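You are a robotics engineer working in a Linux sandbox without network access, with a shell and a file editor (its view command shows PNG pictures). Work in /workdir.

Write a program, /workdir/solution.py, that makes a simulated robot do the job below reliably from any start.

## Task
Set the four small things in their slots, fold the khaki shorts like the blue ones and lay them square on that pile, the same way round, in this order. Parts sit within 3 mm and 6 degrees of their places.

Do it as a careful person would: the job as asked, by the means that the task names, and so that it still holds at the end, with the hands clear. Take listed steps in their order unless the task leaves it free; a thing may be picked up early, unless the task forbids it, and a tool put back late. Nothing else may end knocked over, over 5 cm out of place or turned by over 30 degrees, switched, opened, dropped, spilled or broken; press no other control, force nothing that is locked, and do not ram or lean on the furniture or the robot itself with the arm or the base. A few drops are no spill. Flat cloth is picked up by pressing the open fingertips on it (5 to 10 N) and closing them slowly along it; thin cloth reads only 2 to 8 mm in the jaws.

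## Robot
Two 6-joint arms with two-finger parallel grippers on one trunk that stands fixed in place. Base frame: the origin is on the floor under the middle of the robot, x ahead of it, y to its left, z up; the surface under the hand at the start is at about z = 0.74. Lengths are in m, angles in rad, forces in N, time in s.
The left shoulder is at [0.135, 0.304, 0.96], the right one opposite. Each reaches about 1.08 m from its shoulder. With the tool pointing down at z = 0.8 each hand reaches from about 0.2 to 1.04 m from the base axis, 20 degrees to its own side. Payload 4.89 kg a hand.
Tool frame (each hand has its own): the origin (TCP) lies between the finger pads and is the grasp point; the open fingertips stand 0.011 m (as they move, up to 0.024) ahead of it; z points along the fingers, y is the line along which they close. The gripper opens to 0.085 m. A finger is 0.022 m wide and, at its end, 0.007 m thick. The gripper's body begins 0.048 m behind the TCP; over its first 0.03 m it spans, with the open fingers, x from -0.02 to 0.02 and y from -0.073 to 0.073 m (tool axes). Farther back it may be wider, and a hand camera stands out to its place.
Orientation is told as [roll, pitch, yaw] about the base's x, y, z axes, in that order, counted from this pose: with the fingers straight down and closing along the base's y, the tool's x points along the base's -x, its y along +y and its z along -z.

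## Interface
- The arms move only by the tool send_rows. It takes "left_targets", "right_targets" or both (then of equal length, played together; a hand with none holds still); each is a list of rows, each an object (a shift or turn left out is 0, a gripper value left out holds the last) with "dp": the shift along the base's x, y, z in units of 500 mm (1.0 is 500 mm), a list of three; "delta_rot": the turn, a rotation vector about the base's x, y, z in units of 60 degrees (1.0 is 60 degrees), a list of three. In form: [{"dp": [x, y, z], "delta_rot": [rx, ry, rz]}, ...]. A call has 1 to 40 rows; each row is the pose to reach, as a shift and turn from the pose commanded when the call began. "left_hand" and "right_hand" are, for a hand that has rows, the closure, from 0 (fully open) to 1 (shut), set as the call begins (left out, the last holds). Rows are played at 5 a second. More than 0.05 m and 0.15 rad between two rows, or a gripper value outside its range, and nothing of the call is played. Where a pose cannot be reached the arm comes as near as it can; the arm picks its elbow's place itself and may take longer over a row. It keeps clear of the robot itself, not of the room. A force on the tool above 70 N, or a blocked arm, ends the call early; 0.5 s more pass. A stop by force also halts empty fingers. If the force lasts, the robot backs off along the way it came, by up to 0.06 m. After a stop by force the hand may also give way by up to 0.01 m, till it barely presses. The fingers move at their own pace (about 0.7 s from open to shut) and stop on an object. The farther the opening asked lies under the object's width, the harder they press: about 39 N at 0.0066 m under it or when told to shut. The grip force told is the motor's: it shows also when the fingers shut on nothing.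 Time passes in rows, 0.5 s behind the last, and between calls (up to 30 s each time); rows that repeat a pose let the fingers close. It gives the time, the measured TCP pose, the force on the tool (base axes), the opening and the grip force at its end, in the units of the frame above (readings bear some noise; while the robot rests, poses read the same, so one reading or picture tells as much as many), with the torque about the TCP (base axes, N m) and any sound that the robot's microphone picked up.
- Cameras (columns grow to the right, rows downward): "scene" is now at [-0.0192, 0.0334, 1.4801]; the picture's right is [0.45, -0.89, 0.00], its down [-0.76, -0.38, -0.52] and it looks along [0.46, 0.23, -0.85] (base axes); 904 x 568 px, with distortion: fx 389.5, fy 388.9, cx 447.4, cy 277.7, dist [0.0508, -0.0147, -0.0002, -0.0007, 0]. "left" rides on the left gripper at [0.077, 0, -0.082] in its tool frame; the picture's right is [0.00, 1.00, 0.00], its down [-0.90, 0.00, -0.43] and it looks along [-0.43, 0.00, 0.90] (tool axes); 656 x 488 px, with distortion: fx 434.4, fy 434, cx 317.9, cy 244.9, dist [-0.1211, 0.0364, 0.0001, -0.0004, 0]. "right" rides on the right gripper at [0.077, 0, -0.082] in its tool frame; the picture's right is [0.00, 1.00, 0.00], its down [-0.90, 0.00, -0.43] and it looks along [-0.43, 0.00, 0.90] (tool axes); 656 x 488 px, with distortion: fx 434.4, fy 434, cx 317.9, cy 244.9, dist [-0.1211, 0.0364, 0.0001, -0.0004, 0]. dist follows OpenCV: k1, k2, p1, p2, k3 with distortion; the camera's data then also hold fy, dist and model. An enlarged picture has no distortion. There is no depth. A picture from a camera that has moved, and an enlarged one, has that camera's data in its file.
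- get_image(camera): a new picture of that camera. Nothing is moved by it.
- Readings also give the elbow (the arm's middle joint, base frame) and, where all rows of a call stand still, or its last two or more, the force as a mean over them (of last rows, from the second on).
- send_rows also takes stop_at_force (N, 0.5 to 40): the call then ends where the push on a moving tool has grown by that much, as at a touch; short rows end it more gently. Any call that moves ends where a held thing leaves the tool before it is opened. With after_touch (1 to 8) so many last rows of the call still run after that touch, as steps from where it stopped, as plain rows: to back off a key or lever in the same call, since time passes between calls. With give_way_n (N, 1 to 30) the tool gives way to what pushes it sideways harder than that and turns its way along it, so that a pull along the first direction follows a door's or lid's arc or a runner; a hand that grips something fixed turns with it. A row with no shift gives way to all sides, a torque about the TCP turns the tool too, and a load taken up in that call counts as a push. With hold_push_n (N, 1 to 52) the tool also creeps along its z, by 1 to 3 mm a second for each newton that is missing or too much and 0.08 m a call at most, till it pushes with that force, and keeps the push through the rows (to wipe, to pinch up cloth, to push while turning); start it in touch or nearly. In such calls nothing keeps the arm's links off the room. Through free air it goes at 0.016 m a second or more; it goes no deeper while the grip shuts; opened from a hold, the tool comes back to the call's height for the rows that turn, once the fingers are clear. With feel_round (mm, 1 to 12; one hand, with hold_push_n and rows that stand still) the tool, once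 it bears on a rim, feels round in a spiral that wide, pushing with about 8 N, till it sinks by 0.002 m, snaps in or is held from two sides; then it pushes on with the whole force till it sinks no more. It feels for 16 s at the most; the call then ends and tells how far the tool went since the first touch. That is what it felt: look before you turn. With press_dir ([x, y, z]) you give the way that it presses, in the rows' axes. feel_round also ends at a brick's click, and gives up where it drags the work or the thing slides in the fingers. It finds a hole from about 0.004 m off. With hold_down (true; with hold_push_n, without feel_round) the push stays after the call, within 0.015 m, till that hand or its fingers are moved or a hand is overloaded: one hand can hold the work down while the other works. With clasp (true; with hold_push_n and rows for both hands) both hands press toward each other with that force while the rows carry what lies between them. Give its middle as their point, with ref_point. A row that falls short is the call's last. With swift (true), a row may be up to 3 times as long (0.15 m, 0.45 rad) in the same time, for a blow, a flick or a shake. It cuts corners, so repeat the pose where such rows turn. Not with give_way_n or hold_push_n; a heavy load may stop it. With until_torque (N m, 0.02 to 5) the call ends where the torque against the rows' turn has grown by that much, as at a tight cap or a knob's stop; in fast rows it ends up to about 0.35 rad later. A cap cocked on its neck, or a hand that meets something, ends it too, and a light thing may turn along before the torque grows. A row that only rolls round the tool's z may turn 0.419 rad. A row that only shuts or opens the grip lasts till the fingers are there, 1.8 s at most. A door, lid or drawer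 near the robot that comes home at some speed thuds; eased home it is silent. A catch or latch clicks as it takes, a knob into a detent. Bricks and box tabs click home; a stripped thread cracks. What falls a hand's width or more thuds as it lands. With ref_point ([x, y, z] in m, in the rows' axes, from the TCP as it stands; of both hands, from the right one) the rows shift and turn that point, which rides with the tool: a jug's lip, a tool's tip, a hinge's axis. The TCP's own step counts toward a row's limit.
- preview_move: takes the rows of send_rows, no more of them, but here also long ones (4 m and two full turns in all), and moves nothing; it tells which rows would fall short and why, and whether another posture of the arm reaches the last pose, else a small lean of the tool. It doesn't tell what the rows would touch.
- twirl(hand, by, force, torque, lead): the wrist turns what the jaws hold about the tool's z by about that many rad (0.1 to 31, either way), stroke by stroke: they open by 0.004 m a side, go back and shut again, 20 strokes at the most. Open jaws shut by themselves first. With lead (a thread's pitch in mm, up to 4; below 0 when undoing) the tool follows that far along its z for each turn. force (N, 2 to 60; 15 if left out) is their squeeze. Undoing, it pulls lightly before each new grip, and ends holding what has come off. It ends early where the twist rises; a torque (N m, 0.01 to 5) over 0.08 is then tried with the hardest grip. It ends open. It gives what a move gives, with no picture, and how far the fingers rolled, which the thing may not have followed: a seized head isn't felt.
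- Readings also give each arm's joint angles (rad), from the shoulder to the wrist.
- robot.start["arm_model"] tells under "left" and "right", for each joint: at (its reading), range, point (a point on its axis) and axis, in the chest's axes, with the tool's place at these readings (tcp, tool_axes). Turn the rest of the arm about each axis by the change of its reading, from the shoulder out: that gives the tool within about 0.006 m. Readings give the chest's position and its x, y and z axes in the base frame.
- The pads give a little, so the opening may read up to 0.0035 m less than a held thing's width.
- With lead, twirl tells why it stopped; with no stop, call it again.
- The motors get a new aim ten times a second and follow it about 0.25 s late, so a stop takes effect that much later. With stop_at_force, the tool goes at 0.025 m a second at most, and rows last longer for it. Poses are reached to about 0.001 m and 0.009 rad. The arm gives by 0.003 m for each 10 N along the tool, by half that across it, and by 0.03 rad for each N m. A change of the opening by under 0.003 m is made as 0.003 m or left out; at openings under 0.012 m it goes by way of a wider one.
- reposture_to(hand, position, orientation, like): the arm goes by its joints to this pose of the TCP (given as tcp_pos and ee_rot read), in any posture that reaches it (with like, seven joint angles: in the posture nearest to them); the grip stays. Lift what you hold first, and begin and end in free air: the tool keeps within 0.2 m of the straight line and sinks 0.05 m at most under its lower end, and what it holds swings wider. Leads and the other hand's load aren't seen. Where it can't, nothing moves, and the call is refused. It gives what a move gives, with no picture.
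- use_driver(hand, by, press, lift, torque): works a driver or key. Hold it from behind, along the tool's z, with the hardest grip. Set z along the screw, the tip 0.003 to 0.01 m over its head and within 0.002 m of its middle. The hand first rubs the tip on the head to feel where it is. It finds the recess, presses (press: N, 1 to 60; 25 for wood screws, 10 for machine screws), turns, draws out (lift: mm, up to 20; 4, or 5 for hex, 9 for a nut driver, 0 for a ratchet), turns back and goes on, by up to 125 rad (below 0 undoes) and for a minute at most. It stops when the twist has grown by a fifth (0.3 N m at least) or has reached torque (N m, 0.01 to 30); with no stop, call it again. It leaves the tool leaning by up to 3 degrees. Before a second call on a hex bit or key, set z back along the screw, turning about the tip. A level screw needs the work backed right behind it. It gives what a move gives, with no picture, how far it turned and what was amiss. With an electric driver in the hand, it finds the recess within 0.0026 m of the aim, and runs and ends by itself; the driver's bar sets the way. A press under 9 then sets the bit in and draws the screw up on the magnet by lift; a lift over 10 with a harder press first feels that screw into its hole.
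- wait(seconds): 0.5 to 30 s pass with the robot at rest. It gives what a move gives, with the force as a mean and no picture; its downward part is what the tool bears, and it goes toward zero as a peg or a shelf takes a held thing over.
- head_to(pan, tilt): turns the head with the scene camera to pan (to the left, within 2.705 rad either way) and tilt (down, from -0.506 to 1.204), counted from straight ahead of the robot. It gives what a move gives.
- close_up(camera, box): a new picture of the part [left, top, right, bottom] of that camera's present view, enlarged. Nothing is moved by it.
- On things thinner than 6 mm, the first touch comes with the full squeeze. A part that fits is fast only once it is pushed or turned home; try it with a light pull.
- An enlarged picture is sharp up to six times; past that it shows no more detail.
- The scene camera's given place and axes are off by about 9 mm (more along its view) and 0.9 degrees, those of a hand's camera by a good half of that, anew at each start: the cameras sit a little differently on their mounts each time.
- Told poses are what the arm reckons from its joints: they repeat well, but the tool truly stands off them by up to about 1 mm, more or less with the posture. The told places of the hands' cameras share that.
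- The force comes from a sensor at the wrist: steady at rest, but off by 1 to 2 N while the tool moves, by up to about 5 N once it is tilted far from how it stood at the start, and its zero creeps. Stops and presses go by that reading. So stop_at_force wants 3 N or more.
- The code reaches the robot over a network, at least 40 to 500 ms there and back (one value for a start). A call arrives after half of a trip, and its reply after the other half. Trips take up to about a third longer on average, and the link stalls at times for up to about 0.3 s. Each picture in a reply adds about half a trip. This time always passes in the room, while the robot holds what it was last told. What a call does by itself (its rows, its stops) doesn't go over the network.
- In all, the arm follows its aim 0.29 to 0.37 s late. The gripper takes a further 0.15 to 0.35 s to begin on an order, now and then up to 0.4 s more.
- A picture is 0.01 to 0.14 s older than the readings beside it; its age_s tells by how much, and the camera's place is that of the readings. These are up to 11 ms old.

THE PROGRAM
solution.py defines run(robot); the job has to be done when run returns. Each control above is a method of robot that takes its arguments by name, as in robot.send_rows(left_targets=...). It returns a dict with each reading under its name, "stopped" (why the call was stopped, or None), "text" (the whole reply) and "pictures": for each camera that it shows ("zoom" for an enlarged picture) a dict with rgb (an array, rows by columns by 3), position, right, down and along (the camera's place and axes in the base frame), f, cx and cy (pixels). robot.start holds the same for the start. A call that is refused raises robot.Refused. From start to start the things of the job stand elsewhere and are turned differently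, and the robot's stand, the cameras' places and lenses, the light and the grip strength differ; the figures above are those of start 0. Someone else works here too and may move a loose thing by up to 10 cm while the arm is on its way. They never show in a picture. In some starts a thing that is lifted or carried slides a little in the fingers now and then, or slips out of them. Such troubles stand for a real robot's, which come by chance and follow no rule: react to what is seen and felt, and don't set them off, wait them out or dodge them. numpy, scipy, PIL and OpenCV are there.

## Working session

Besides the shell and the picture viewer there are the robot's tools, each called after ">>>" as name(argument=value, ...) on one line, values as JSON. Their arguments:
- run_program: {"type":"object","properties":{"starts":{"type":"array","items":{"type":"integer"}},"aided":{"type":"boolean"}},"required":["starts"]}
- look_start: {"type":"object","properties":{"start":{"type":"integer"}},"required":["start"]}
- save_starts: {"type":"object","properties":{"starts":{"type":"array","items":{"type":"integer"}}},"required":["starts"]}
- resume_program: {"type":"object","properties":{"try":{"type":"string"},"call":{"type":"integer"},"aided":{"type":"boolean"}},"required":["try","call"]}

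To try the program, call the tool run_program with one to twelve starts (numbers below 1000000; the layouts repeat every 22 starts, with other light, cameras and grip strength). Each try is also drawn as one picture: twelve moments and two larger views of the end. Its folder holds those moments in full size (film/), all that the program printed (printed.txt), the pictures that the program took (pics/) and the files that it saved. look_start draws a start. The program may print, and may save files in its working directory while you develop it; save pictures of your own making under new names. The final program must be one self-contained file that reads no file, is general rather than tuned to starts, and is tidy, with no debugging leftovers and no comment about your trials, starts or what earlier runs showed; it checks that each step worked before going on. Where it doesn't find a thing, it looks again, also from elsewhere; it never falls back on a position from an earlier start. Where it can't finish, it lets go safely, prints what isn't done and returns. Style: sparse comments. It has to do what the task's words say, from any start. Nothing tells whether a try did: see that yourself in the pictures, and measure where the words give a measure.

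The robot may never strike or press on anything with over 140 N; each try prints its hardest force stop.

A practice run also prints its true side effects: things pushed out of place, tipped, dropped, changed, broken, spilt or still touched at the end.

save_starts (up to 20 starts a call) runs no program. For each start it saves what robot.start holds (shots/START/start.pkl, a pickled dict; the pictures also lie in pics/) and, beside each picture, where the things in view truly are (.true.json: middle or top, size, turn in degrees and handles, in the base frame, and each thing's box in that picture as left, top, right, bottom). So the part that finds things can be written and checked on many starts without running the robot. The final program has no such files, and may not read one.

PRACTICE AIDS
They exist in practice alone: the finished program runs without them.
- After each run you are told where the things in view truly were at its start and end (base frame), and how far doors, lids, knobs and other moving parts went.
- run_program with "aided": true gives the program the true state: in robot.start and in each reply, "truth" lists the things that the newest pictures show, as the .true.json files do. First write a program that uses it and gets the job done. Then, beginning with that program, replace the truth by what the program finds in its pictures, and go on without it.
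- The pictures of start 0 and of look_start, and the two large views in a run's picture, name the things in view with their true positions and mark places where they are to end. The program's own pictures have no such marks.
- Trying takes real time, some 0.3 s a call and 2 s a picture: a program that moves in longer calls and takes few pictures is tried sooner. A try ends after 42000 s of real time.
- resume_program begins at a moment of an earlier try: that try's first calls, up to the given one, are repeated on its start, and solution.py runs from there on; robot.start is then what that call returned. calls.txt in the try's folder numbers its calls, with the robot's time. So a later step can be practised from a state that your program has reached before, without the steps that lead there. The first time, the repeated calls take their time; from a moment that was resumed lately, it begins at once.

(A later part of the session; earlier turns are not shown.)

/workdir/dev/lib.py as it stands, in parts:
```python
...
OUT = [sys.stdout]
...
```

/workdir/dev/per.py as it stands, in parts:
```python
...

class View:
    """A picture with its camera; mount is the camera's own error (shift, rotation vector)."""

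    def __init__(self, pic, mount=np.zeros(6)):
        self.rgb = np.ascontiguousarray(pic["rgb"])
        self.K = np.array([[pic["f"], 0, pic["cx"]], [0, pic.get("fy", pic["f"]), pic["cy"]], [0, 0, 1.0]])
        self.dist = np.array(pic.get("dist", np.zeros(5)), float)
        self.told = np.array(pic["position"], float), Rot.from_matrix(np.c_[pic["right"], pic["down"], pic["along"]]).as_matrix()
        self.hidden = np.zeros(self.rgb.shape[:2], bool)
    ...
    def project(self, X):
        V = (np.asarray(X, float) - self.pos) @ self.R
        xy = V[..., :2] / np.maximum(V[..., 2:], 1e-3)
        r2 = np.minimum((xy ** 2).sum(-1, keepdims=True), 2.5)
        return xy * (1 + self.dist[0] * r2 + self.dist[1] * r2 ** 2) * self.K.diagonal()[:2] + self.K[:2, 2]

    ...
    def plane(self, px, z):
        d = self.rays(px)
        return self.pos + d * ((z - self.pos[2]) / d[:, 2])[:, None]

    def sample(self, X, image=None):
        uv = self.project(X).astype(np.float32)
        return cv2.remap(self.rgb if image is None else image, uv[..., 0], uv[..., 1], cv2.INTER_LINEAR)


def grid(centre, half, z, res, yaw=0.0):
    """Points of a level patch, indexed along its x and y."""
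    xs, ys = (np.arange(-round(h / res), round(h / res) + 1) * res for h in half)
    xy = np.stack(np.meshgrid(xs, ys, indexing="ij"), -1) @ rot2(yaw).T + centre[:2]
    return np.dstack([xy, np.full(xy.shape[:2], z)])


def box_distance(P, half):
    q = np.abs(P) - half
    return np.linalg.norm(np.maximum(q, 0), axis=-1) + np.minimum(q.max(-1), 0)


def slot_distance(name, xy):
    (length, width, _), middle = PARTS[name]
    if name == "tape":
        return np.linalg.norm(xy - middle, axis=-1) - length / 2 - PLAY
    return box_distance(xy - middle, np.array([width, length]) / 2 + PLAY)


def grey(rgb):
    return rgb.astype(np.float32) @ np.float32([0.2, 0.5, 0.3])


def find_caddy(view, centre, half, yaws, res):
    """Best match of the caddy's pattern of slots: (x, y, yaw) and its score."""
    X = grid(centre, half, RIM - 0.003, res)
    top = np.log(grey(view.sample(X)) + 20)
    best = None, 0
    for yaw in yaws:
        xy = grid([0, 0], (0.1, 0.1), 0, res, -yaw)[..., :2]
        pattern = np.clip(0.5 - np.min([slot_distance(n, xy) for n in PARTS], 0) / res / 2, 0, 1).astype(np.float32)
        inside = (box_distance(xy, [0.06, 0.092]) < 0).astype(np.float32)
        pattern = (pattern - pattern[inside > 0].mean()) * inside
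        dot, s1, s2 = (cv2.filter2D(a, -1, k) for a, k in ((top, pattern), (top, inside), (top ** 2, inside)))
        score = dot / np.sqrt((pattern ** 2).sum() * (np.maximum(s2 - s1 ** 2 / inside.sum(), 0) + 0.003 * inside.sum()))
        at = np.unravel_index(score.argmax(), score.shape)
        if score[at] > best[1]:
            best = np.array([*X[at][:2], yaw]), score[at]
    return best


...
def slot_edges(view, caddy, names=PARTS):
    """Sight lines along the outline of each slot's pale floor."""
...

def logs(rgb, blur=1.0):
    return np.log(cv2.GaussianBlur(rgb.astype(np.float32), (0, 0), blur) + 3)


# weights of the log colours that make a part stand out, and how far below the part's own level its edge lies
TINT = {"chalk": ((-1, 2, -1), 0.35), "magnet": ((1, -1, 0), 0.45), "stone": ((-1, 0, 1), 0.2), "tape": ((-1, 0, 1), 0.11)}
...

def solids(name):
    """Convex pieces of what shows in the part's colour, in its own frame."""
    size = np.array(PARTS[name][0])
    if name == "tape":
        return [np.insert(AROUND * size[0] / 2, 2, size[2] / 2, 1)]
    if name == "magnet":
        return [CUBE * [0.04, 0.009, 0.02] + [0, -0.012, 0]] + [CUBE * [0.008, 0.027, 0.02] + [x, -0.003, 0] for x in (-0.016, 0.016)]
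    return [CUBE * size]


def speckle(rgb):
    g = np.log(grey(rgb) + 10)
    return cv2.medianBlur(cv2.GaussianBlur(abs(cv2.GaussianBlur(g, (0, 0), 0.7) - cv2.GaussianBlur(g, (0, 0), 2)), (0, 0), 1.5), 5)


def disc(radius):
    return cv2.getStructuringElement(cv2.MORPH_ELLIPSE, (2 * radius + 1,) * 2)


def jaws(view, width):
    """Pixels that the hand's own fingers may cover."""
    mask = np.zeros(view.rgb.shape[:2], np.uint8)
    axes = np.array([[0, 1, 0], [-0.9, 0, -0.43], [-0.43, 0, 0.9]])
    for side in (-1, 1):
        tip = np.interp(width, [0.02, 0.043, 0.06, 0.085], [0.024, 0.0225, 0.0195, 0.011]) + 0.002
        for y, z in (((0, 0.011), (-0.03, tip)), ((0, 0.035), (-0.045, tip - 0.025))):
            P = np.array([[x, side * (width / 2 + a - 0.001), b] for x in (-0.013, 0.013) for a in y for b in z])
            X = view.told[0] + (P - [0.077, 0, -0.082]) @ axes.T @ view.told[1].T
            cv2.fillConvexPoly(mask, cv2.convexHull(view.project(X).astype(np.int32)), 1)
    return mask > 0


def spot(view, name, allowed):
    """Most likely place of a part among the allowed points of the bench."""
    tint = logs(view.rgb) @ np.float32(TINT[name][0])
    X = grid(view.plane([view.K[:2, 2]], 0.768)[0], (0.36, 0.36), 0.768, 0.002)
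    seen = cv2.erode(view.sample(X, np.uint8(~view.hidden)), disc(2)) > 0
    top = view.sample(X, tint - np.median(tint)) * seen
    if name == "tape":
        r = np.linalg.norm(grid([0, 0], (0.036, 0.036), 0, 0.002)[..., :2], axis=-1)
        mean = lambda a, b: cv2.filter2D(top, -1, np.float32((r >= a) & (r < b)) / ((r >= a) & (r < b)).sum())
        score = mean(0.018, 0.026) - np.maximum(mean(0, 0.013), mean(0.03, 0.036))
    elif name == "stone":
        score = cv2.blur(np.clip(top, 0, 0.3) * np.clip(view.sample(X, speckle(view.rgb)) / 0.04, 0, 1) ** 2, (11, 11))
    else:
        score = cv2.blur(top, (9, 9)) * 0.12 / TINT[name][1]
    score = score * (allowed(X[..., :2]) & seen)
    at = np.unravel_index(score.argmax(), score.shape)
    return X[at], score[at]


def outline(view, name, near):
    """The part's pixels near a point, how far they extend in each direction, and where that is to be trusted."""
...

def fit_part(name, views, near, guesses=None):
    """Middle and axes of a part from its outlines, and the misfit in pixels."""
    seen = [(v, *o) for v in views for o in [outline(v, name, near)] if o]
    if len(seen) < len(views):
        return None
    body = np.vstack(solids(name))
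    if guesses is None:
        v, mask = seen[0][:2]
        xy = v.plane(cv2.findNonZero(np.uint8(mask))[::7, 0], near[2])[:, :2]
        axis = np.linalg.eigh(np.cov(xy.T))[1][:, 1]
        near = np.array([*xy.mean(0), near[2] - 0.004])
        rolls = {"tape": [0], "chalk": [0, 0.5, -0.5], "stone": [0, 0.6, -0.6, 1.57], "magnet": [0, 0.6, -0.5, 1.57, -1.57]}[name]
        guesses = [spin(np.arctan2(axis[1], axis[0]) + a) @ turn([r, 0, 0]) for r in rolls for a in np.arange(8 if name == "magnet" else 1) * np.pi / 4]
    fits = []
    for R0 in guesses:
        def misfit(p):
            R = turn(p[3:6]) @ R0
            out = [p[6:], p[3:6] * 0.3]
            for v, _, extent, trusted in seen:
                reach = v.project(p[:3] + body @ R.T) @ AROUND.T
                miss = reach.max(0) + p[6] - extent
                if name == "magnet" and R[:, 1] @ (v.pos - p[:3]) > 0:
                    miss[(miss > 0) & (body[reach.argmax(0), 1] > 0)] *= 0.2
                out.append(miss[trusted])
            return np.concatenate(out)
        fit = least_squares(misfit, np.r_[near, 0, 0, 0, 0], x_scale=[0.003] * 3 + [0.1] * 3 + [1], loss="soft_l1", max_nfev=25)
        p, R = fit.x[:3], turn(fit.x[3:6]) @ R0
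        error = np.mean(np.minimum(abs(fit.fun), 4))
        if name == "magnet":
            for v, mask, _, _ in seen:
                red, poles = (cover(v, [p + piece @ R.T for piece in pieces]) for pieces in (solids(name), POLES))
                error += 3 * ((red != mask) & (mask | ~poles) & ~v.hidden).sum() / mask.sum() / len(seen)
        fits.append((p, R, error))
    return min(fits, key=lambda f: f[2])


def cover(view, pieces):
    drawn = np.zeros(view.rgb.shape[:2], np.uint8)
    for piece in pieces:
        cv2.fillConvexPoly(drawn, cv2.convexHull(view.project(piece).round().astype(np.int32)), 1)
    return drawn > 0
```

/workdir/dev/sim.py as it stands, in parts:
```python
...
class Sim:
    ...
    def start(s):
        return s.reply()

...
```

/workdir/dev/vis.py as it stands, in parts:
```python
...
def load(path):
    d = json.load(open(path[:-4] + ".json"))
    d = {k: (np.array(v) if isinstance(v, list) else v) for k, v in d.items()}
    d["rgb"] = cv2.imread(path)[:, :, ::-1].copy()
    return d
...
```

```bash
mkdir -p /workdir/src; cd /workdir; cat > src/a_core.py <<'E'
"""Seats four small parts in their caddy, then folds the khaki shorts and lays them on the blue pile."""
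from itertools import product

import cv2
import numpy as np
from scipy.optimize import least_squares
from scipy.spatial.transform import Rotation as Rot

HANDS = ("left", "right")
SIDE = {"left": 1, "right": -1}
OTHER = {"left": "right", "right": "left"}
SHOULDER = {"left": np.array([0.06, 0.42, 0.96]), "right": np.array([0.06, -0.42, 0.96])}
DOWN = np.diag([-1.0, 1.0, -1.0])
UP = np.array([0.0, 0.0, 1.0])
LENS = np.array([0.077, 0, -0.082])
LENS_AXES = np.array([[0, -0.902, -0.431], [1, 0, 0], [0, -0.431, 0.902]])
FAST = dict(step=0.12, swing=0.36)
TABLE = 0.74


class Trouble(Exception):
    pass


# ---------------------------------------------------------------- geometry

def unit(v):
    return np.asarray(v) / np.linalg.norm(v)


def rot2(a):
    return np.array([[np.cos(a), -np.sin(a)], [np.sin(a), np.cos(a)]])


def heading(v):
    return np.arctan2(v[1], v[0])


def at(xy, z):
    return np.array([xy[0], xy[1], z])


def turn(v):
    return Rot.from_rotvec(v).as_matrix()


def spin(a):
    return turn([0, 0, a])


def rotvec(R):
    return Rot.from_matrix(R).as_rotvec()


def angle(Ra, Rb):
    return np.linalg.norm(rotvec(Rb @ Ra.T))


def blend(Ra, Rb, s):
    return turn(rotvec(Rb @ Ra.T) * s) @ Ra


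def aim(azimuth, tilt=0.0, roll=0.0):
    """Tool axes with the fingers tilted from straight down toward an azimuth."""
    return spin(azimuth) @ turn([0, -tilt, 0]) @ DOWN @ spin(roll)


def fingertip(width):
    return np.interp(width, [0.02, 0.043, 0.06, 0.075, 0.085], [0.025, 0.0235, 0.0205, 0.016, 0.012])


def closure(width):
    return float(np.clip(1 - width / 0.085, 0, 1))


def posture(h, p, R):
    """The arm's stretch (0.817 at most), azimuth and last joint's angle at a pose."""
    w = np.asarray(p) - 0.242 * R[:, 2] - SHOULDER[h]
    azimuth = heading(w) + SIDE[h] * np.arcsin(min(1, 0.134 / np.hypot(w[0], w[1])))
    axis = unit(np.cross(R[:, 2], [-np.sin(azimuth), np.cos(azimuth), 1e-6]))
    w = w - 0.1 * axis
    return np.hypot(w[:2] @ rot2(azimuth)[:, 0], w[2]), azimuth, np.arctan2(np.cross(axis, R[:, 0]) @ R[:, 2], -axis @ R[:, 0])


def outward(azimuth, a):
    return turn(a * np.array([np.sin(azimuth), -np.cos(azimuth), 0]))


def leaned(h, p, R):
    """R, leaned outward as far as the arm needs to reach p."""
    azimuth = posture(h, p, R)[1]
    return min((outward(azimuth, a) @ R for a in np.arange(0, 1.5, 0.04)), key=lambda Q: max(0.8, posture(h, p, Q)[0]))


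def reaches(h, p, R):
    stretch, _, wrist = posture(h, p, R)
    return 0.2 < stretch <= 0.803 and abs(wrist) < 2.8


def eye(h, target, distance, swivel=0.0, slant=0.44):
    """A pose from which the hand's camera looks at a point."""
    azimuth = heading(target - SHOULDER[h])
    poses = []
    for a in np.arange(0, 1.2, 0.04):
        R = outward(azimuth, a) @ aim(azimuth + swivel, slant - 0.44)
        poses.append((target - R @ (LENS + distance * LENS_AXES[:, 2]), R))
    return min(poses, key=lambda pose: max(0.79, posture(h, *pose)[0]))


def parked(h):
    return np.array([0.42, 0.6 * SIDE[h], 1.13]), aim(0.3 * SIDE[h])


# ---------------------------------------------------------------- the robot

class Bot:
    def __init__(self, robot):
        self.robot = robot
        self.state = dict(robot.start)
        self.pose = {h: self.measured(h) for h in HANDS}
        self.mount = {camera: np.zeros(6) for camera in HANDS + ("scene",)}

    def measured(self, h):
        return np.array(self.state[h + "_tcp_pos"], float), Rot.from_euler("xyz", self.state[h + "_ee_rot"]).as_matrix() @ DOWN

    def width(self, h):
        return self.state[h + "_width"]

    def call(self, name, **args):
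        self.state.update(getattr(self.robot, name)(**args))
        return self.state

    def look(self, camera):
        view = View(self.call("get_image", camera=camera)["pictures"][camera], self.mount[camera])
        if camera in HANDS:
            view.hidden = jaws(view, self.width(camera))
        trace(self, "pic", camera)  # dev
        return view

    def rows(self, h, start, goal, step, swing, least=1):
        """Poses from start to goal; a long roll goes the way that the last joint allows."""
        (p, R), (q, Q) = start, goal
        a, b = posture(h, p, R)[2], posture(h, q, Q)[2]
        if abs(b - a) < 2.5:
            a = b = 0
        R, Q = R @ spin(a), Q @ spin(b)
        n = int(max(least, np.ceil(max(np.linalg.norm(q - p) / step, (angle(R, Q) + abs(b - a)) / swing) - 1e-6)))
        return [(p + (q - p) * s, blend(R, Q, s) @ spin(-a - (b - a) * s)) for s in np.arange(1, n + 1) / n]

    def move(self, *stops, step=0.045, swing=0.14, rows=1, rest=0, grip=None, **options):
        """Takes the hands through the stops, each a dict of poses. Returns why it was stopped, if it was."""
        paths = {h: [self.pose[h]] for h in stops[0]}
        for stop in stops:
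            legs = lambda n: {h: self.rows(h, paths[h][-1], stop[h], step, swing, n) for h in paths}
            for h, leg in legs(max(map(len, legs(stop.get("rows", rows)).values()))).items():
                paths[h] += leg
        return self.play({h: path[1:] + path[-1:] * rest for h, path in paths.items()}, grip, **options)

    def play(self, paths, grip=None, **options):
        while all(paths.values()):
            count = min(next((i for i, (_, R) in enumerate(path[:40]) if angle(self.pose[h][1], R) > 2.8), 40) for h, path in paths.items())
            args = {h + "_hand": closure(width) for h, width in (grip or {}).items()}
            for h, path in paths.items():
                p0, R0 = self.pose[h]
                args[h + "_targets"] = [{"dp": ((p - p0) / 0.5).tolist(), "delta_rot": (rotvec(R @ R0.T) / (np.pi / 3)).tolist()} for p, R in path[:count]]
                if any(np.linalg.norm(p - q) > 0.049 or angle(Q, R) > 0.147 for (q, Q), (p, R) in zip([(p0, R0)] + path, path[:count])):
                    args["swift"] = True
            stopped = self.call("send_rows", **args, **options)["stopped"]
            for h, path in paths.items():
                goal, got = path[:count][-1], self.measured(h)
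                astray = np.linalg.norm(goal[0] - got[0]) > 0.008 or angle(goal[1], got[1]) > 0.08
                self.pose[h] = got if stopped or astray or "hold_push_n" in options else goal
                if astray and not stopped and not options: trace(self, "ASTRAY", h, goal[0], angle(goal[1], got[1]))  # dev
            if stopped:
                if "stop_at_force" not in options: trace(self, "STOPPED")  # dev
                return stopped
            paths, grip = {h: path[count:] for h, path in paths.items()}, None
        return None

    def go(self, h, *poses, grip=None, **options):
        return self.move(*({h: pose} for pose in poses), grip=None if grip is None else {h: grip}, **options)

    def shifted(self, h, by):
        return self.pose[h][0] + by, self.pose[h][1]

    def jaw(self, h, width, **options):
        return self.go(h, self.pose[h], grip=width, rows=3, **options)
E
python3 - <<'E'
s=open('/workdir/src/a_core.py').read()
s=s.replace("paths = {h: [self.pose[h]] for h in stops[0]}","paths = {h: [self.pose[h]] for h in HANDS if h in stops[0]}")
open('/workdir/src/a_core.py','w').write(s)
p=open('/workdir/dev/per.py').read()
body=p[p.index('class View'):]
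body=body.replace('def grid(centre, half, z, res, yaw=0.0):','def grid(centre, half, z, res, yaw=0.0):')
a=body.index('def slot_distance'); b=body.index('def grey'); c=body.index('def find_caddy'); d=body.index('def logs'); e=body.index('# weights of'); f=body.index('def speckle'); g=body.index('def disc'); h=body.index('def jaws'); i=body.index('def spot'); j=body.index('def cover')
vision='\n\n# ---------------------------------------------------------------- pictures\n\n'+body[:a]+body[b:c]+body[d:e]+body[g:h]+body[j:]+'''

def jaws(view, width):
    """Pixels that the hand's own fingers may cover."""
    tip = fingertip(width) + 0.002
    pieces = [[[x, side * (width / 2 + y), z] for x in (-0.013, 0.013) for y in (-0.001, thick) for z in (-0.045, end)]
              for side in (-1, 1) for thick, end in ((0.01, tip), (0.034, tip - 0.025))]
    return cover(view, view.told[0] + (np.array(pieces) - LENS) @ LENS_AXES @ view.told[1].T)
'''
open('/workdir/src/b_vision.py','w').write(vision)
parts='''

# ---------------------------------------------------------------- the caddy and its parts

BOARD, FLOOR, RIM, PLAY = 0.752, 0.761, 0.767, 0.0015
# size of each part, and the middle of its slot in the caddy's frame
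PARTS = {"magnet": ((0.04, 0.033, 0.02), (-0.0318, 0.055)), "tape": ((0.056, 0.056, 0.019), (0.0251, 0.05)),
         "stone": ((0.07, 0.025, 0.02), (0.0251, -0.045)), "chalk": ((0.06, 0.018, 0.018), (-0.0318, -0.045))}
'''+body[e:body.index('def solids')]+body[a:b]+body[c:d]+body[body.index('def solids'):f]+body[f:g]+body[i:j].rstrip()+'\n'
open('/workdir/src/c_partsee.py','w').write(parts)
E
cat > src/d_parts.py <<'E'


class Kit:
    """Finds the caddy and seats the parts with the left hand."""

    def __init__(self, bot):
        self.bot = bot
        self.caddy = None
        self.edge = None
        self.lying = {}

    def world(self, xy, z):
        return at(self.caddy[:2] + rot2(self.caddy[2]) @ xy, z)

    def local(self, xy):
        return (xy[..., :2] - self.caddy[:2]) @ rot2(self.caddy[2])

    def survey(self):
        b = self.bot
        b.move({h: parked(h) for h in HANDS}, grip={h: 0.085 for h in HANDS}, **FAST)
        for pan, tilt in ((0.15, 0.85), (-0.3, 0.9), (0.5, 0.8), (0.0, 0.55), (0.0, 1.15)):
            b.call("head_to", pan=pan, tilt=tilt)
            self.caddy, score = find_caddy(b.look("scene"), [0.7, 0.1], (0.55, 0.6), np.arange(-np.pi, np.pi, 0.12), 0.003)
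            if score > 0.62 and self.calibrate("left"):
                return self.find_edge()
        raise Trouble("the caddy wasn't found")

    def caddy_in(self, view):
        place, score = find_caddy(view, self.caddy, (0.15, 0.17), self.caddy[2] + np.arange(-0.12, 0.13, 0.03), 0.0012)
        return slot_edges(view, place) if score > 0.6 else {}

    def calibrate(self, h):
        """Measures how the hand's camera sits on its mount, from views of the empty slots."""
        b, shots = self.bot, []
        for offset, distance, swivel, slant in (((0, 0), 0.24, -1.2, 0.35), ((0, 0), 0.24, 1.2, 0.35), ((0.03, 0), 0.36, 0, 0.1), ((-0.14, 0), 0.4, 0.4 * SIDE[h], 0)):
            b.go(h, eye(h, self.world(offset, RIM), distance, swivel, slant), **FAST)
            view = b.look(h)
            edges = self.caddy_in(view)
            if edges:
                shots.append((view, edges))
        if len(shots) < 3:
            return False
        mount, caddy, error = calibrate(shots, self.caddy)
        trace(b, "calibrated", h, mount, caddy, error, len(shots))  # dev
        if error < 0.0005:
            b.mount[h], self.caddy = mount, caddy
        return error < 0.0005

    def find_edge(self):
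        """The bench's front edge, along the caddy's x."""
        view = self.bot.look("left")
        X = grid(self.world([-0.27, 0], 0), (0.07, 0.26), TABLE, 0.001, self.caddy[2])
        top = view.sample(X, logs(view.rgb) @ np.float32([3, 0.5, -3]))[:, abs(self.local(X[0])[:, 1]) > 0.12]
        step = np.median(cv2.filter2D(top, -1, np.sign(np.arange(-12.0, 13))[:, None]), axis=1)
        self.edge = self.local(X[step.argmax(), 0])[0]
        trace(self.bot, "edge", self.edge)  # dev

    def slot(self, name):
        size, middle = PARTS[name]
        return self.world(middle, FLOOR + size[2] / 2), spin(self.caddy[2] + np.pi / 2)

    def search(self, names):
        """Looks over the bench till each named part has been seen."""
        b, names = self.bot, list(names)
        allowed = lambda xy: self.local(xy)[..., 0] > self.edge - 0.01
        for offset, distance, swivel in (((-0.12, 0), 0.4, 0.4), ((-0.1, 0.12), 0.36, -0.5), ((-0.1, -0.14), 0.36, 1.1), ((0.05, 0), 0.5, 0)):
            b.go("left", eye("left", self.world(offset, BOARD), distance, swivel, 0), grip=0.085, **FAST)
            view = b.look("left")
            for name in list(names):
                near, score = spot(view, name, allowed)
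                seen = score > 0.09 and outline(view, name, near)
                trace(b, "spot", name, near, score)  # dev
                if seen:
                    self.lying[name] = near, view.plane(cv2.findNonZero(np.uint8(seen[0]))[::5, 0], near[2])[:, :2]
                    names.remove(name)
            if not names:
                break
        return not names

    def inspect(self, name, near, twist=0.0):
        """Pose of a part from two close views, with its z as far up as its shape allows."""
        views = []
        for swivel, slant in ((0.9, 0.4), (-0.3, 0.5)):
            self.bot.go("left", eye("left", near, 0.2, swivel + twist, slant), grip=0.085, **FAST)
            views.append(self.bot.look("left"))
        sunk = box_distance(self.local(near), np.array([0.062, 0.095])) < 0
        fit = fit_part(name, views, near, RIM if sunk else 0)
        trace(self.bot, "fit", name, *((fit[0], np.degrees(heading(fit[1][:, 0])), np.degrees(np.arccos(abs(fit[1][2, 2]))), fit[2]) if fit else ()))  # dev
        if fit is None or fit[2] > 2.5 or not TABLE < fit[0][2] < RIM + 0.03:
            return None
        p, R, _ = fit
        R = max((R @ turn([a, 0, 0]) for a in np.arange(0, 2 * np.pi, np.pi / 2 if name == "chalk" else np.pi)), key=lambda Q: Q[2, 2])
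        return p, R

    def seated(self, name, p, R):
        goal, Q = self.slot(name)
        square = name == "tape" or abs(R[:, 0] @ Q[:, 1]) < 0.1
        return square and R[2, 2] > np.cos(0.11) and np.linalg.norm((p - goal)[:2]) < 0.003 and abs(p[2] - goal[2]) < 0.003

    def ground(self, P, name):
        """Height of what stands under each point, leaving out the named part."""
        xy = self.local(P)
        z = np.where(box_distance(xy + [0.078, 0], np.array([0.145, 0.11])) < 0.003, BOARD, TABLE)
        z = np.where(box_distance(xy, np.array([0.062, 0.095])) < 0.003, RIM, z)
        for other, (_, points) in self.lying.items():
            if other != name:
                z = np.where(np.linalg.norm(P[:, None, :2] - points, axis=2).min(1) < 0.004, RIM + 0.015, z)
        return z

    def grips(self, name, p, R, size, swivels, tilts):
        """Ways to take a box by its top: (cost, TCP, tool axes, width)."""
        for a, tilt in product(swivels, tilts):
            Q = R @ spin(a) @ DOWN @ turn([0, tilt, 0])
            width = size[0] if abs(np.sin(a)) > 0.7 else size[1]
            tip = p + R[:, 2] * (0.0085 + 0.011 * abs(np.sin(tilt)) - size[2] / 2)
            corners = tip + np.array([[x, side * (width / 2 + y), 0] for x in (-0.011, 0, 0.011) for side in (-1, 1) for y in (0.003, 0.009, 0.015)]) @ Q.T
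            lack = max(0, (self.ground(corners, name) + 0.0015 - corners[:, 2]).max())
            tcp = tip + lack * R[:, 2] / R[2, 2] - fingertip(width) * Q[:, 2]
            if lack < size[2] - 0.013 and reaches("left", tcp + 0.05 * UP, Q):
                yield 2 * abs(tilt) + 10 * width + 300 * lack + 0.2 * abs(posture("left", tcp, Q)[2]), tcp, Q, width

    def spare_place(self, name):
        spots = [self.world([x, y], BOARD) for x in (-0.15, -0.135, -0.165, -0.12, -0.18) for y in (0, 0.02, -0.02, 0.04, -0.04, 0.06, -0.06)]
        others = np.vstack([points for other, (_, points) in self.lying.items() if other != name] + [self.caddy[None, :2]])
        return max(spots, key=lambda p: min(0.07, np.linalg.norm(others - p[:2], axis=1).min()))

    def plan(self, name, p, R):
        """Grip and release for the part's next move: to its slot if it lies flat, else flat onto the board."""
        size = np.array(PARTS[name][0])
        halves, twelfths = np.array([0, np.pi]), np.arange(12) * np.pi / 6
        swivels = {"tape": twelfths, "magnet": halves + np.pi / 2}.get(name, twelfths[::3])
        spare, (slot, square) = self.spare_place(name) + UP * size[2] / 2, self.slot(name)
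        jobs = []
        if R[2, 2] < np.cos(0.95):
            R = max((R @ turn([a, 0, 0]) for a in (-np.pi / 2, np.pi / 2)), key=lambda Q: Q[2, 2])
            goals = [(spare + 0.003 * UP, spin(a) @ turn([over, 0, 0])) for a in twelfths for over in (-1.25, 1.25)]
            jobs.append((self.grips(name, p, R, size[[0, 2, 1]], halves + np.pi / 2, [-0.35]), goals))
        else:
            if R[2, 2] > np.cos(0.14):
                R = spin(heading(R[:, 0]))
                p = at(p, min((z + size[2] / 2 for z in (TABLE, BOARD, RIM)), key=lambda z: abs(z - p[2])))
                goals = [(slot, square @ spin(a)) for a in (twelfths if name == "tape" else halves)]
                jobs.append((self.grips(name, p, R, size, swivels, [0, -0.15, -0.3, -0.42]), goals))
            jobs.append((self.grips(name, p, R, size, swivels, [0, -0.3, 0.3]), [(spare, square @ spin(a)) for a in halves]))
        for grips, goals in jobs:
            options = []
            for (cost, tcp, Q, width), (goal, G) in product(grips, goals):
                end = goal + G @ R.T @ (tcp - p), G @ R.T @ Q
                if min(Q[2, 0], end[1][2, 0]) > -0.45 and reaches("left", end[0] + 0.03 * UP, end[1]):
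                    options.append((cost + 0.2 * abs(posture("left", *end)[2]), (tcp, Q), end, width, goal))
            if options:
                return min(options, key=lambda option: option[0])[1:]
        return None

    def shift(self, start, end, width):
        """Takes a part at one pose of the hand and sets it down at another."""
        b, h = self.bot, "left"
        above = lambda pose, by: (pose[0] + by * UP, pose[1])
        before = lambda by: (start[0] - by * start[1][:, 2], start[1])
        b.go(h, above(before(0.03), 0.04), before(0.022), grip=min(0.085, width + 0.016), **FAST)
        if not b.go(h, start, stop_at_force=8):
            b.jaw(h, width - 0.006, rest=1)
            trace(b, "gripped", width)  # dev
            if abs(b.width(h) - width + 0.0015) < 0.003:
                cruise = max(start[0][2], end[0][2]) + 0.03
                slipped = b.go(h, (at(start[0], cruise), start[1]), (at(end[0], cruise), end[1]), above(end, 0.012), swing=0.25, rest=1)
                trace(b, "carried"); b.look(h)  # dev
                if not slipped and b.width(h) > width - 0.005:
                    b.go(h, above(end, -0.002), step=0.0025, stop_at_force=4)
                    trace(b, "lowered", b.measured(h)[0] - end[0])  # dev
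        b.jaw(h, min(0.085, width + 0.012))
        b.go(h, b.shifted(h, 0.04 * UP - 0.01 * b.pose[h][1][:, 2]), rows=2)

    def settle(self, name, near):
        for attempt in range(9):
            pose = None if near is None else self.inspect(name, near, (0, 0.5, -0.5)[attempt // 2 % 3])
            if pose is None:
                self.lying.pop(name, None)
                self.search(PARTS)
                near = self.lying.get(name, [None])[0]
                continue
            self.lying[name] = pose[0], (pose[0] + grid([0, 0], np.array(PARTS[name][0][:2]) / 2, 0, 0.004).reshape(-1, 3) @ pose[1].T)[:, :2]
            if self.seated(name, *pose):
                return True
            plan = self.plan(name, *pose)
            trace(self.bot, "plan", name, *((plan[0][0], plan[1][0], plan[2], plan[0][1][:, 2], plan[1][1][:, 2]) if plan else ()))  # dev
            near = pose[0] + 0.005 * UP
            if plan:
                self.shift(*plan[:3])
                near = plan[3] + 0.005 * UP
        return False

    def seat_all(self):
        """Seats the parts, those in the middle of the board first; returns those that aren't seated."""
        self.search(PARTS)
        guess = lambda name: self.lying.get(name, [None])[0]
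        todo = sorted(PARTS, key=lambda name: 1 if guess(name) is None else np.linalg.norm(self.local(guess(name)) + [0.13, 0]))
        for _ in range(2):
            todo = [name for name in todo if not self.settle(name, guess(name))]
        return todo
E
python3 - <<'E'
s=open('/workdir/src/c_partsee.py').read()
s=s.replace('def fit_part(name, views, near, guesses=None):','def fit_part(name, views, near, lowest):').replace('from its outlines, and the misfit in pixels.','from its outlines, and the misfit in pixels. Nothing shows below lowest.')
a=s.index('    if guesses is None:'); b=s.index('    fits = []')
blk=''.join(l[4:]+'\n' for l in s[a:b].splitlines()[1:])
s=s[:a]+blk+s[b:]
s=s.replace('v.project(p[:3] + body @ R.T)','v.project(np.maximum(p[:3] + body @ R.T, [-9, -9, lowest]))').replace('[p + piece @ R.T for piece in pieces]','[np.maximum(p + piece @ R.T, [-9, -9, lowest]) for piece in pieces]')
open('/workdir/src/c_partsee.py','w').write(s)
E
cat > src/z_dev.py <<'E'


import json, os, time, traceback
LOG = [None]; T0 = time.time()
def trace(b, *a):
    if LOG[0] is None: return
    s = b.state; r = lambda v, n=3: np.round(v, n).tolist()
    f = lambda v: r(v, 4) if isinstance(v, (np.ndarray, float, np.floating)) else v
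    if a[0] == "pic":
        LOG[1].write(json.dumps(dict(t=s["clock"], cam=a[1], mount=b.mount[a[1]].tolist(), truth=s.get("truth"), **{k: s[k] for k in s if k.endswith(("_tcp_pos", "_ee_rot", "_width", "_force"))})) + "\n"); LOG[1].flush(); return
    print(f"[{s['clock']:.1f}|{time.time() - T0:.0f}]", *map(f, a), "| L", r(s["left_tcp_pos"]), r(s["left_force"], 1), s["left_width"], "R", r(s["right_tcp_pos"]), r(s["right_force"], 1), s["right_width"], (s["stopped"] or "")[:90], file=LOG[0], flush=True)
def dev_open():
    LOG[:] = open("log.txt", "w"), open("pics.jsonl", "w")
def dev_start():
    return int(os.getcwd().split("start")[-1])
E
cat > build.py <<'E'
"""build.py MAIN [final]: joins src/*.py into solution.py (or OUT); 'final' strips the lines marked # dev."""
import sys, glob, os
def text(main, final=False):
    files = sorted(glob.glob("/workdir/src/[a-l]_*.py")) + [f"/workdir/src/{main}.py"] + ([] if final else ["/workdir/src/z_dev.py"])
    s = "".join(open(f).read() for f in files)
    return "".join(l for l in s.splitlines(True) if not (final and l.rstrip().endswith("# dev")))
if __name__ == "__main__":
    open(os.environ.get("OUT", "/workdir/solution.py"), "w").write(text(sys.argv[1], len(sys.argv) > 2))
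E
cat > src/m_parts.py <<'E'


def run(robot):
    dev_open()
    try:
        b = Bot(robot); kit = Kit(b)
        kit.survey()
        todo = kit.seat_all(); trace(b, "done", todo); print("todo", todo)
    except Exception:
        LOG[0].write(traceback.format_exc()); print(traceback.format_exc()[-200:])
E
python3 build.py m_parts; cp solution.py dev/sol.py; cd dev; cat > c7.py <<'E'
from sol import *; from data import *; import pickle
M=pickle.load(open('mounts.pkl','rb')); NM={'magnet':'sorting magnet','chalk':'yellow chalk','tape':'insulating tape','stone':'rubbing stone'}
from sim import Sim
for s in S11:
    P,T=shots(s); m,c,_=M[s,'l']; r=Sim(s); r.step=lambda *a,**k: (a and a[0] and [ (setattr(r.H[h],'p',g[0]),setattr(r.H[h],'R',g[1])) for h,g in a[0].items()], [setattr(H,'w',H.wt) for H in r.H.values()])
    b=Bot(r); kit=Kit(b); kit.caddy=c; Q=[]
    def look(cam):
        v=View(P[Q.pop(0) if Q else 'l_over'],m); v.hidden=jaws(v,.085); return v
    b.look=look; kit.find_edge(); ok=kit.search(PARTS); o=[]
    for n in PARTS:
        Q[:]=[f'l_{n}1',f'l_{n}0']; pose=kit.inspect(n,kit.lying[n][0]); pl=kit.plan(n,*pose)
        if not pl: o.append(n+' NOPLAN'); continue
        b.width=lambda h:pl[2]-.001; kit.shift(*pl[:3])
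        o.append(f"{n[:3]} {'slot' if pl[3][0]>c[0]-.05 else 'spare'} w{pl[2]} t{np.arccos(-pl[0][1][2,2]):.2f}/{np.arccos(-pl[1][1][2,2]):.2f} q{posture('left',*pl[0])[2]:.1f}/{posture('left',*pl[1])[2]:.1f}")
    print(s,round(kit.edge,3),ok,' | '.join(o),[x for x in r.short if 'RAM' not in x][:3])
E
python3 c7.py
```

```text
0 -0.271 True mag spare w0.04 t0.69/0.00 q-0.6/0.7 | tap slot w0.056 t0.00/0.00 q-0.0/-0.1 | sto slot w0.025 t0.00/0.00 q-0.7/-1.0 | cha slot w0.018 t0.00/0.00 q1.6/-0.9 []
2 -0.272 True mag spare w0.04 t0.42/0.00 q1.1/0.6 | tap spare w0.056 t0.35/nan q-1.2/0.0 | sto slot w0.025 t0.00/0.00 q1.1/-1.2 | cha spare w0.018 t0.16/0.30 q-0.9/-0.9 []
4 -0.272 True mag spare w0.04 t0.40/0.00 q-0.7/0.2 | tap slot w0.056 t0.00/0.00 q-0.0/0.1 | sto spare w0.025 t0.36/0.00 q-0.6/-1.4 | cha slot w0.06 t0.00/0.00 q0.4/0.2 []
5 -0.272 True mag spare w0.04 t0.41/0.00 q0.0/0.3 | tap slot w0.056 t0.00/0.00 q0.3/0.2 | sto slot w0.025 tnan/nan q-0.2/-1.3 | cha slot w0.06 t0.00/0.00 q0.1/0.3 []
8 -0.272 True mag slot w0.04 t0.00/0.00 q-1.0/0.3 | tap slot w0.056 t0.00/0.00 q-0.2/-0.2 | sto spare w0.07 t0.58/0.00 q-0.7/0.6 | cha slot w0.018 t0.00/0.00 q-1.1/-1.1 []
9 -0.271 True mag slot w0.04 t0.00/0.00 q1.1/0.3 | tap spare w0.056 t0.36/0.00 q-0.9/0.5 | sto slot w0.025 t0.15/0.15 q-2.1/-1.2 | cha slot w0.018 t0.00/0.00 q-0.7/-1.1 []
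13 -0.272 True mag spare w0.04 t0.47/0.00 q0.2/0.6 | tap slot w0.056 t0.00/0.00 q0.2/0.2 | sto slot w0.025 t0.00/0.00 q1.4/-1.2 | cha slot w0.018 t0.00/0.00 q-1.4/-1.1 []
14 -0.272 True mag spare w0.04 t0.40/nan q0.8/0.2 | tap slot w0.056 t0.00/0.00 q0.1/0.0 | sto spare w0.025 t0.55/0.30 q0.1/-1.2 | cha slot w0.018 t0.00/0.00 q0.4/-1.4 []
15 -0.272 True mag slot w0.04 t0.00/0.00 q0.3/0.2 | tap slot w0.056 t0.15/0.15 q0.3/0.2 | sto spare w0.07 t0.37/0.90 q0.3/1.0 | cha slot w0.06 t0.15/0.15 q0.1/0.3 []
16 -0.272 True mag slot w0.04 t0.00/0.00 q1.1/0.2 | tap slot w0.056 t0.00/0.00 q-0.7/0.2 | sto spare w0.07 t0.36/0.90 q-1.7/0.5 | cha slot w0.06 t0.00/0.00 q-1.1/0.3 []
17 -0.272 True mag spare w0.04 t0.26/0.90 q2.3/0.0 | tap slot w0.056 t0.00/0.00 q-0.0/-0.3 | sto slot w0.025 t0.00/0.00 q0.1/-1.2 | cha slot w0.018 t0.00/0.00 q-1.4/-1.1 []
18 -0.272 True mag slot w0.04 t0.00/0.00 q0.6/0.2 | tap spare w0.056 t0.36/0.00 q0.4/-1.0 | sto slot w0.025 t0.00/0.00 q0.2/-1.2 | cha slot w0.06 t0.00/0.00 q0.5/0.4 []/workdir/dev/c7.py:14: RuntimeWarning: invalid value encountered in arccos
  o.append(f"{n[:3]} {'slot' if pl[3][0]>c[0]-.05 else 'spare'} w{pl[2]} t{np.arccos(-pl[0][1][2,2]):.2f}/{np.arccos(-pl[1][1][2,2]):.2f} q{posture('left',*pl[0])[2]:.1f}/{posture('left',*pl[1])[2]:.1f}")
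```

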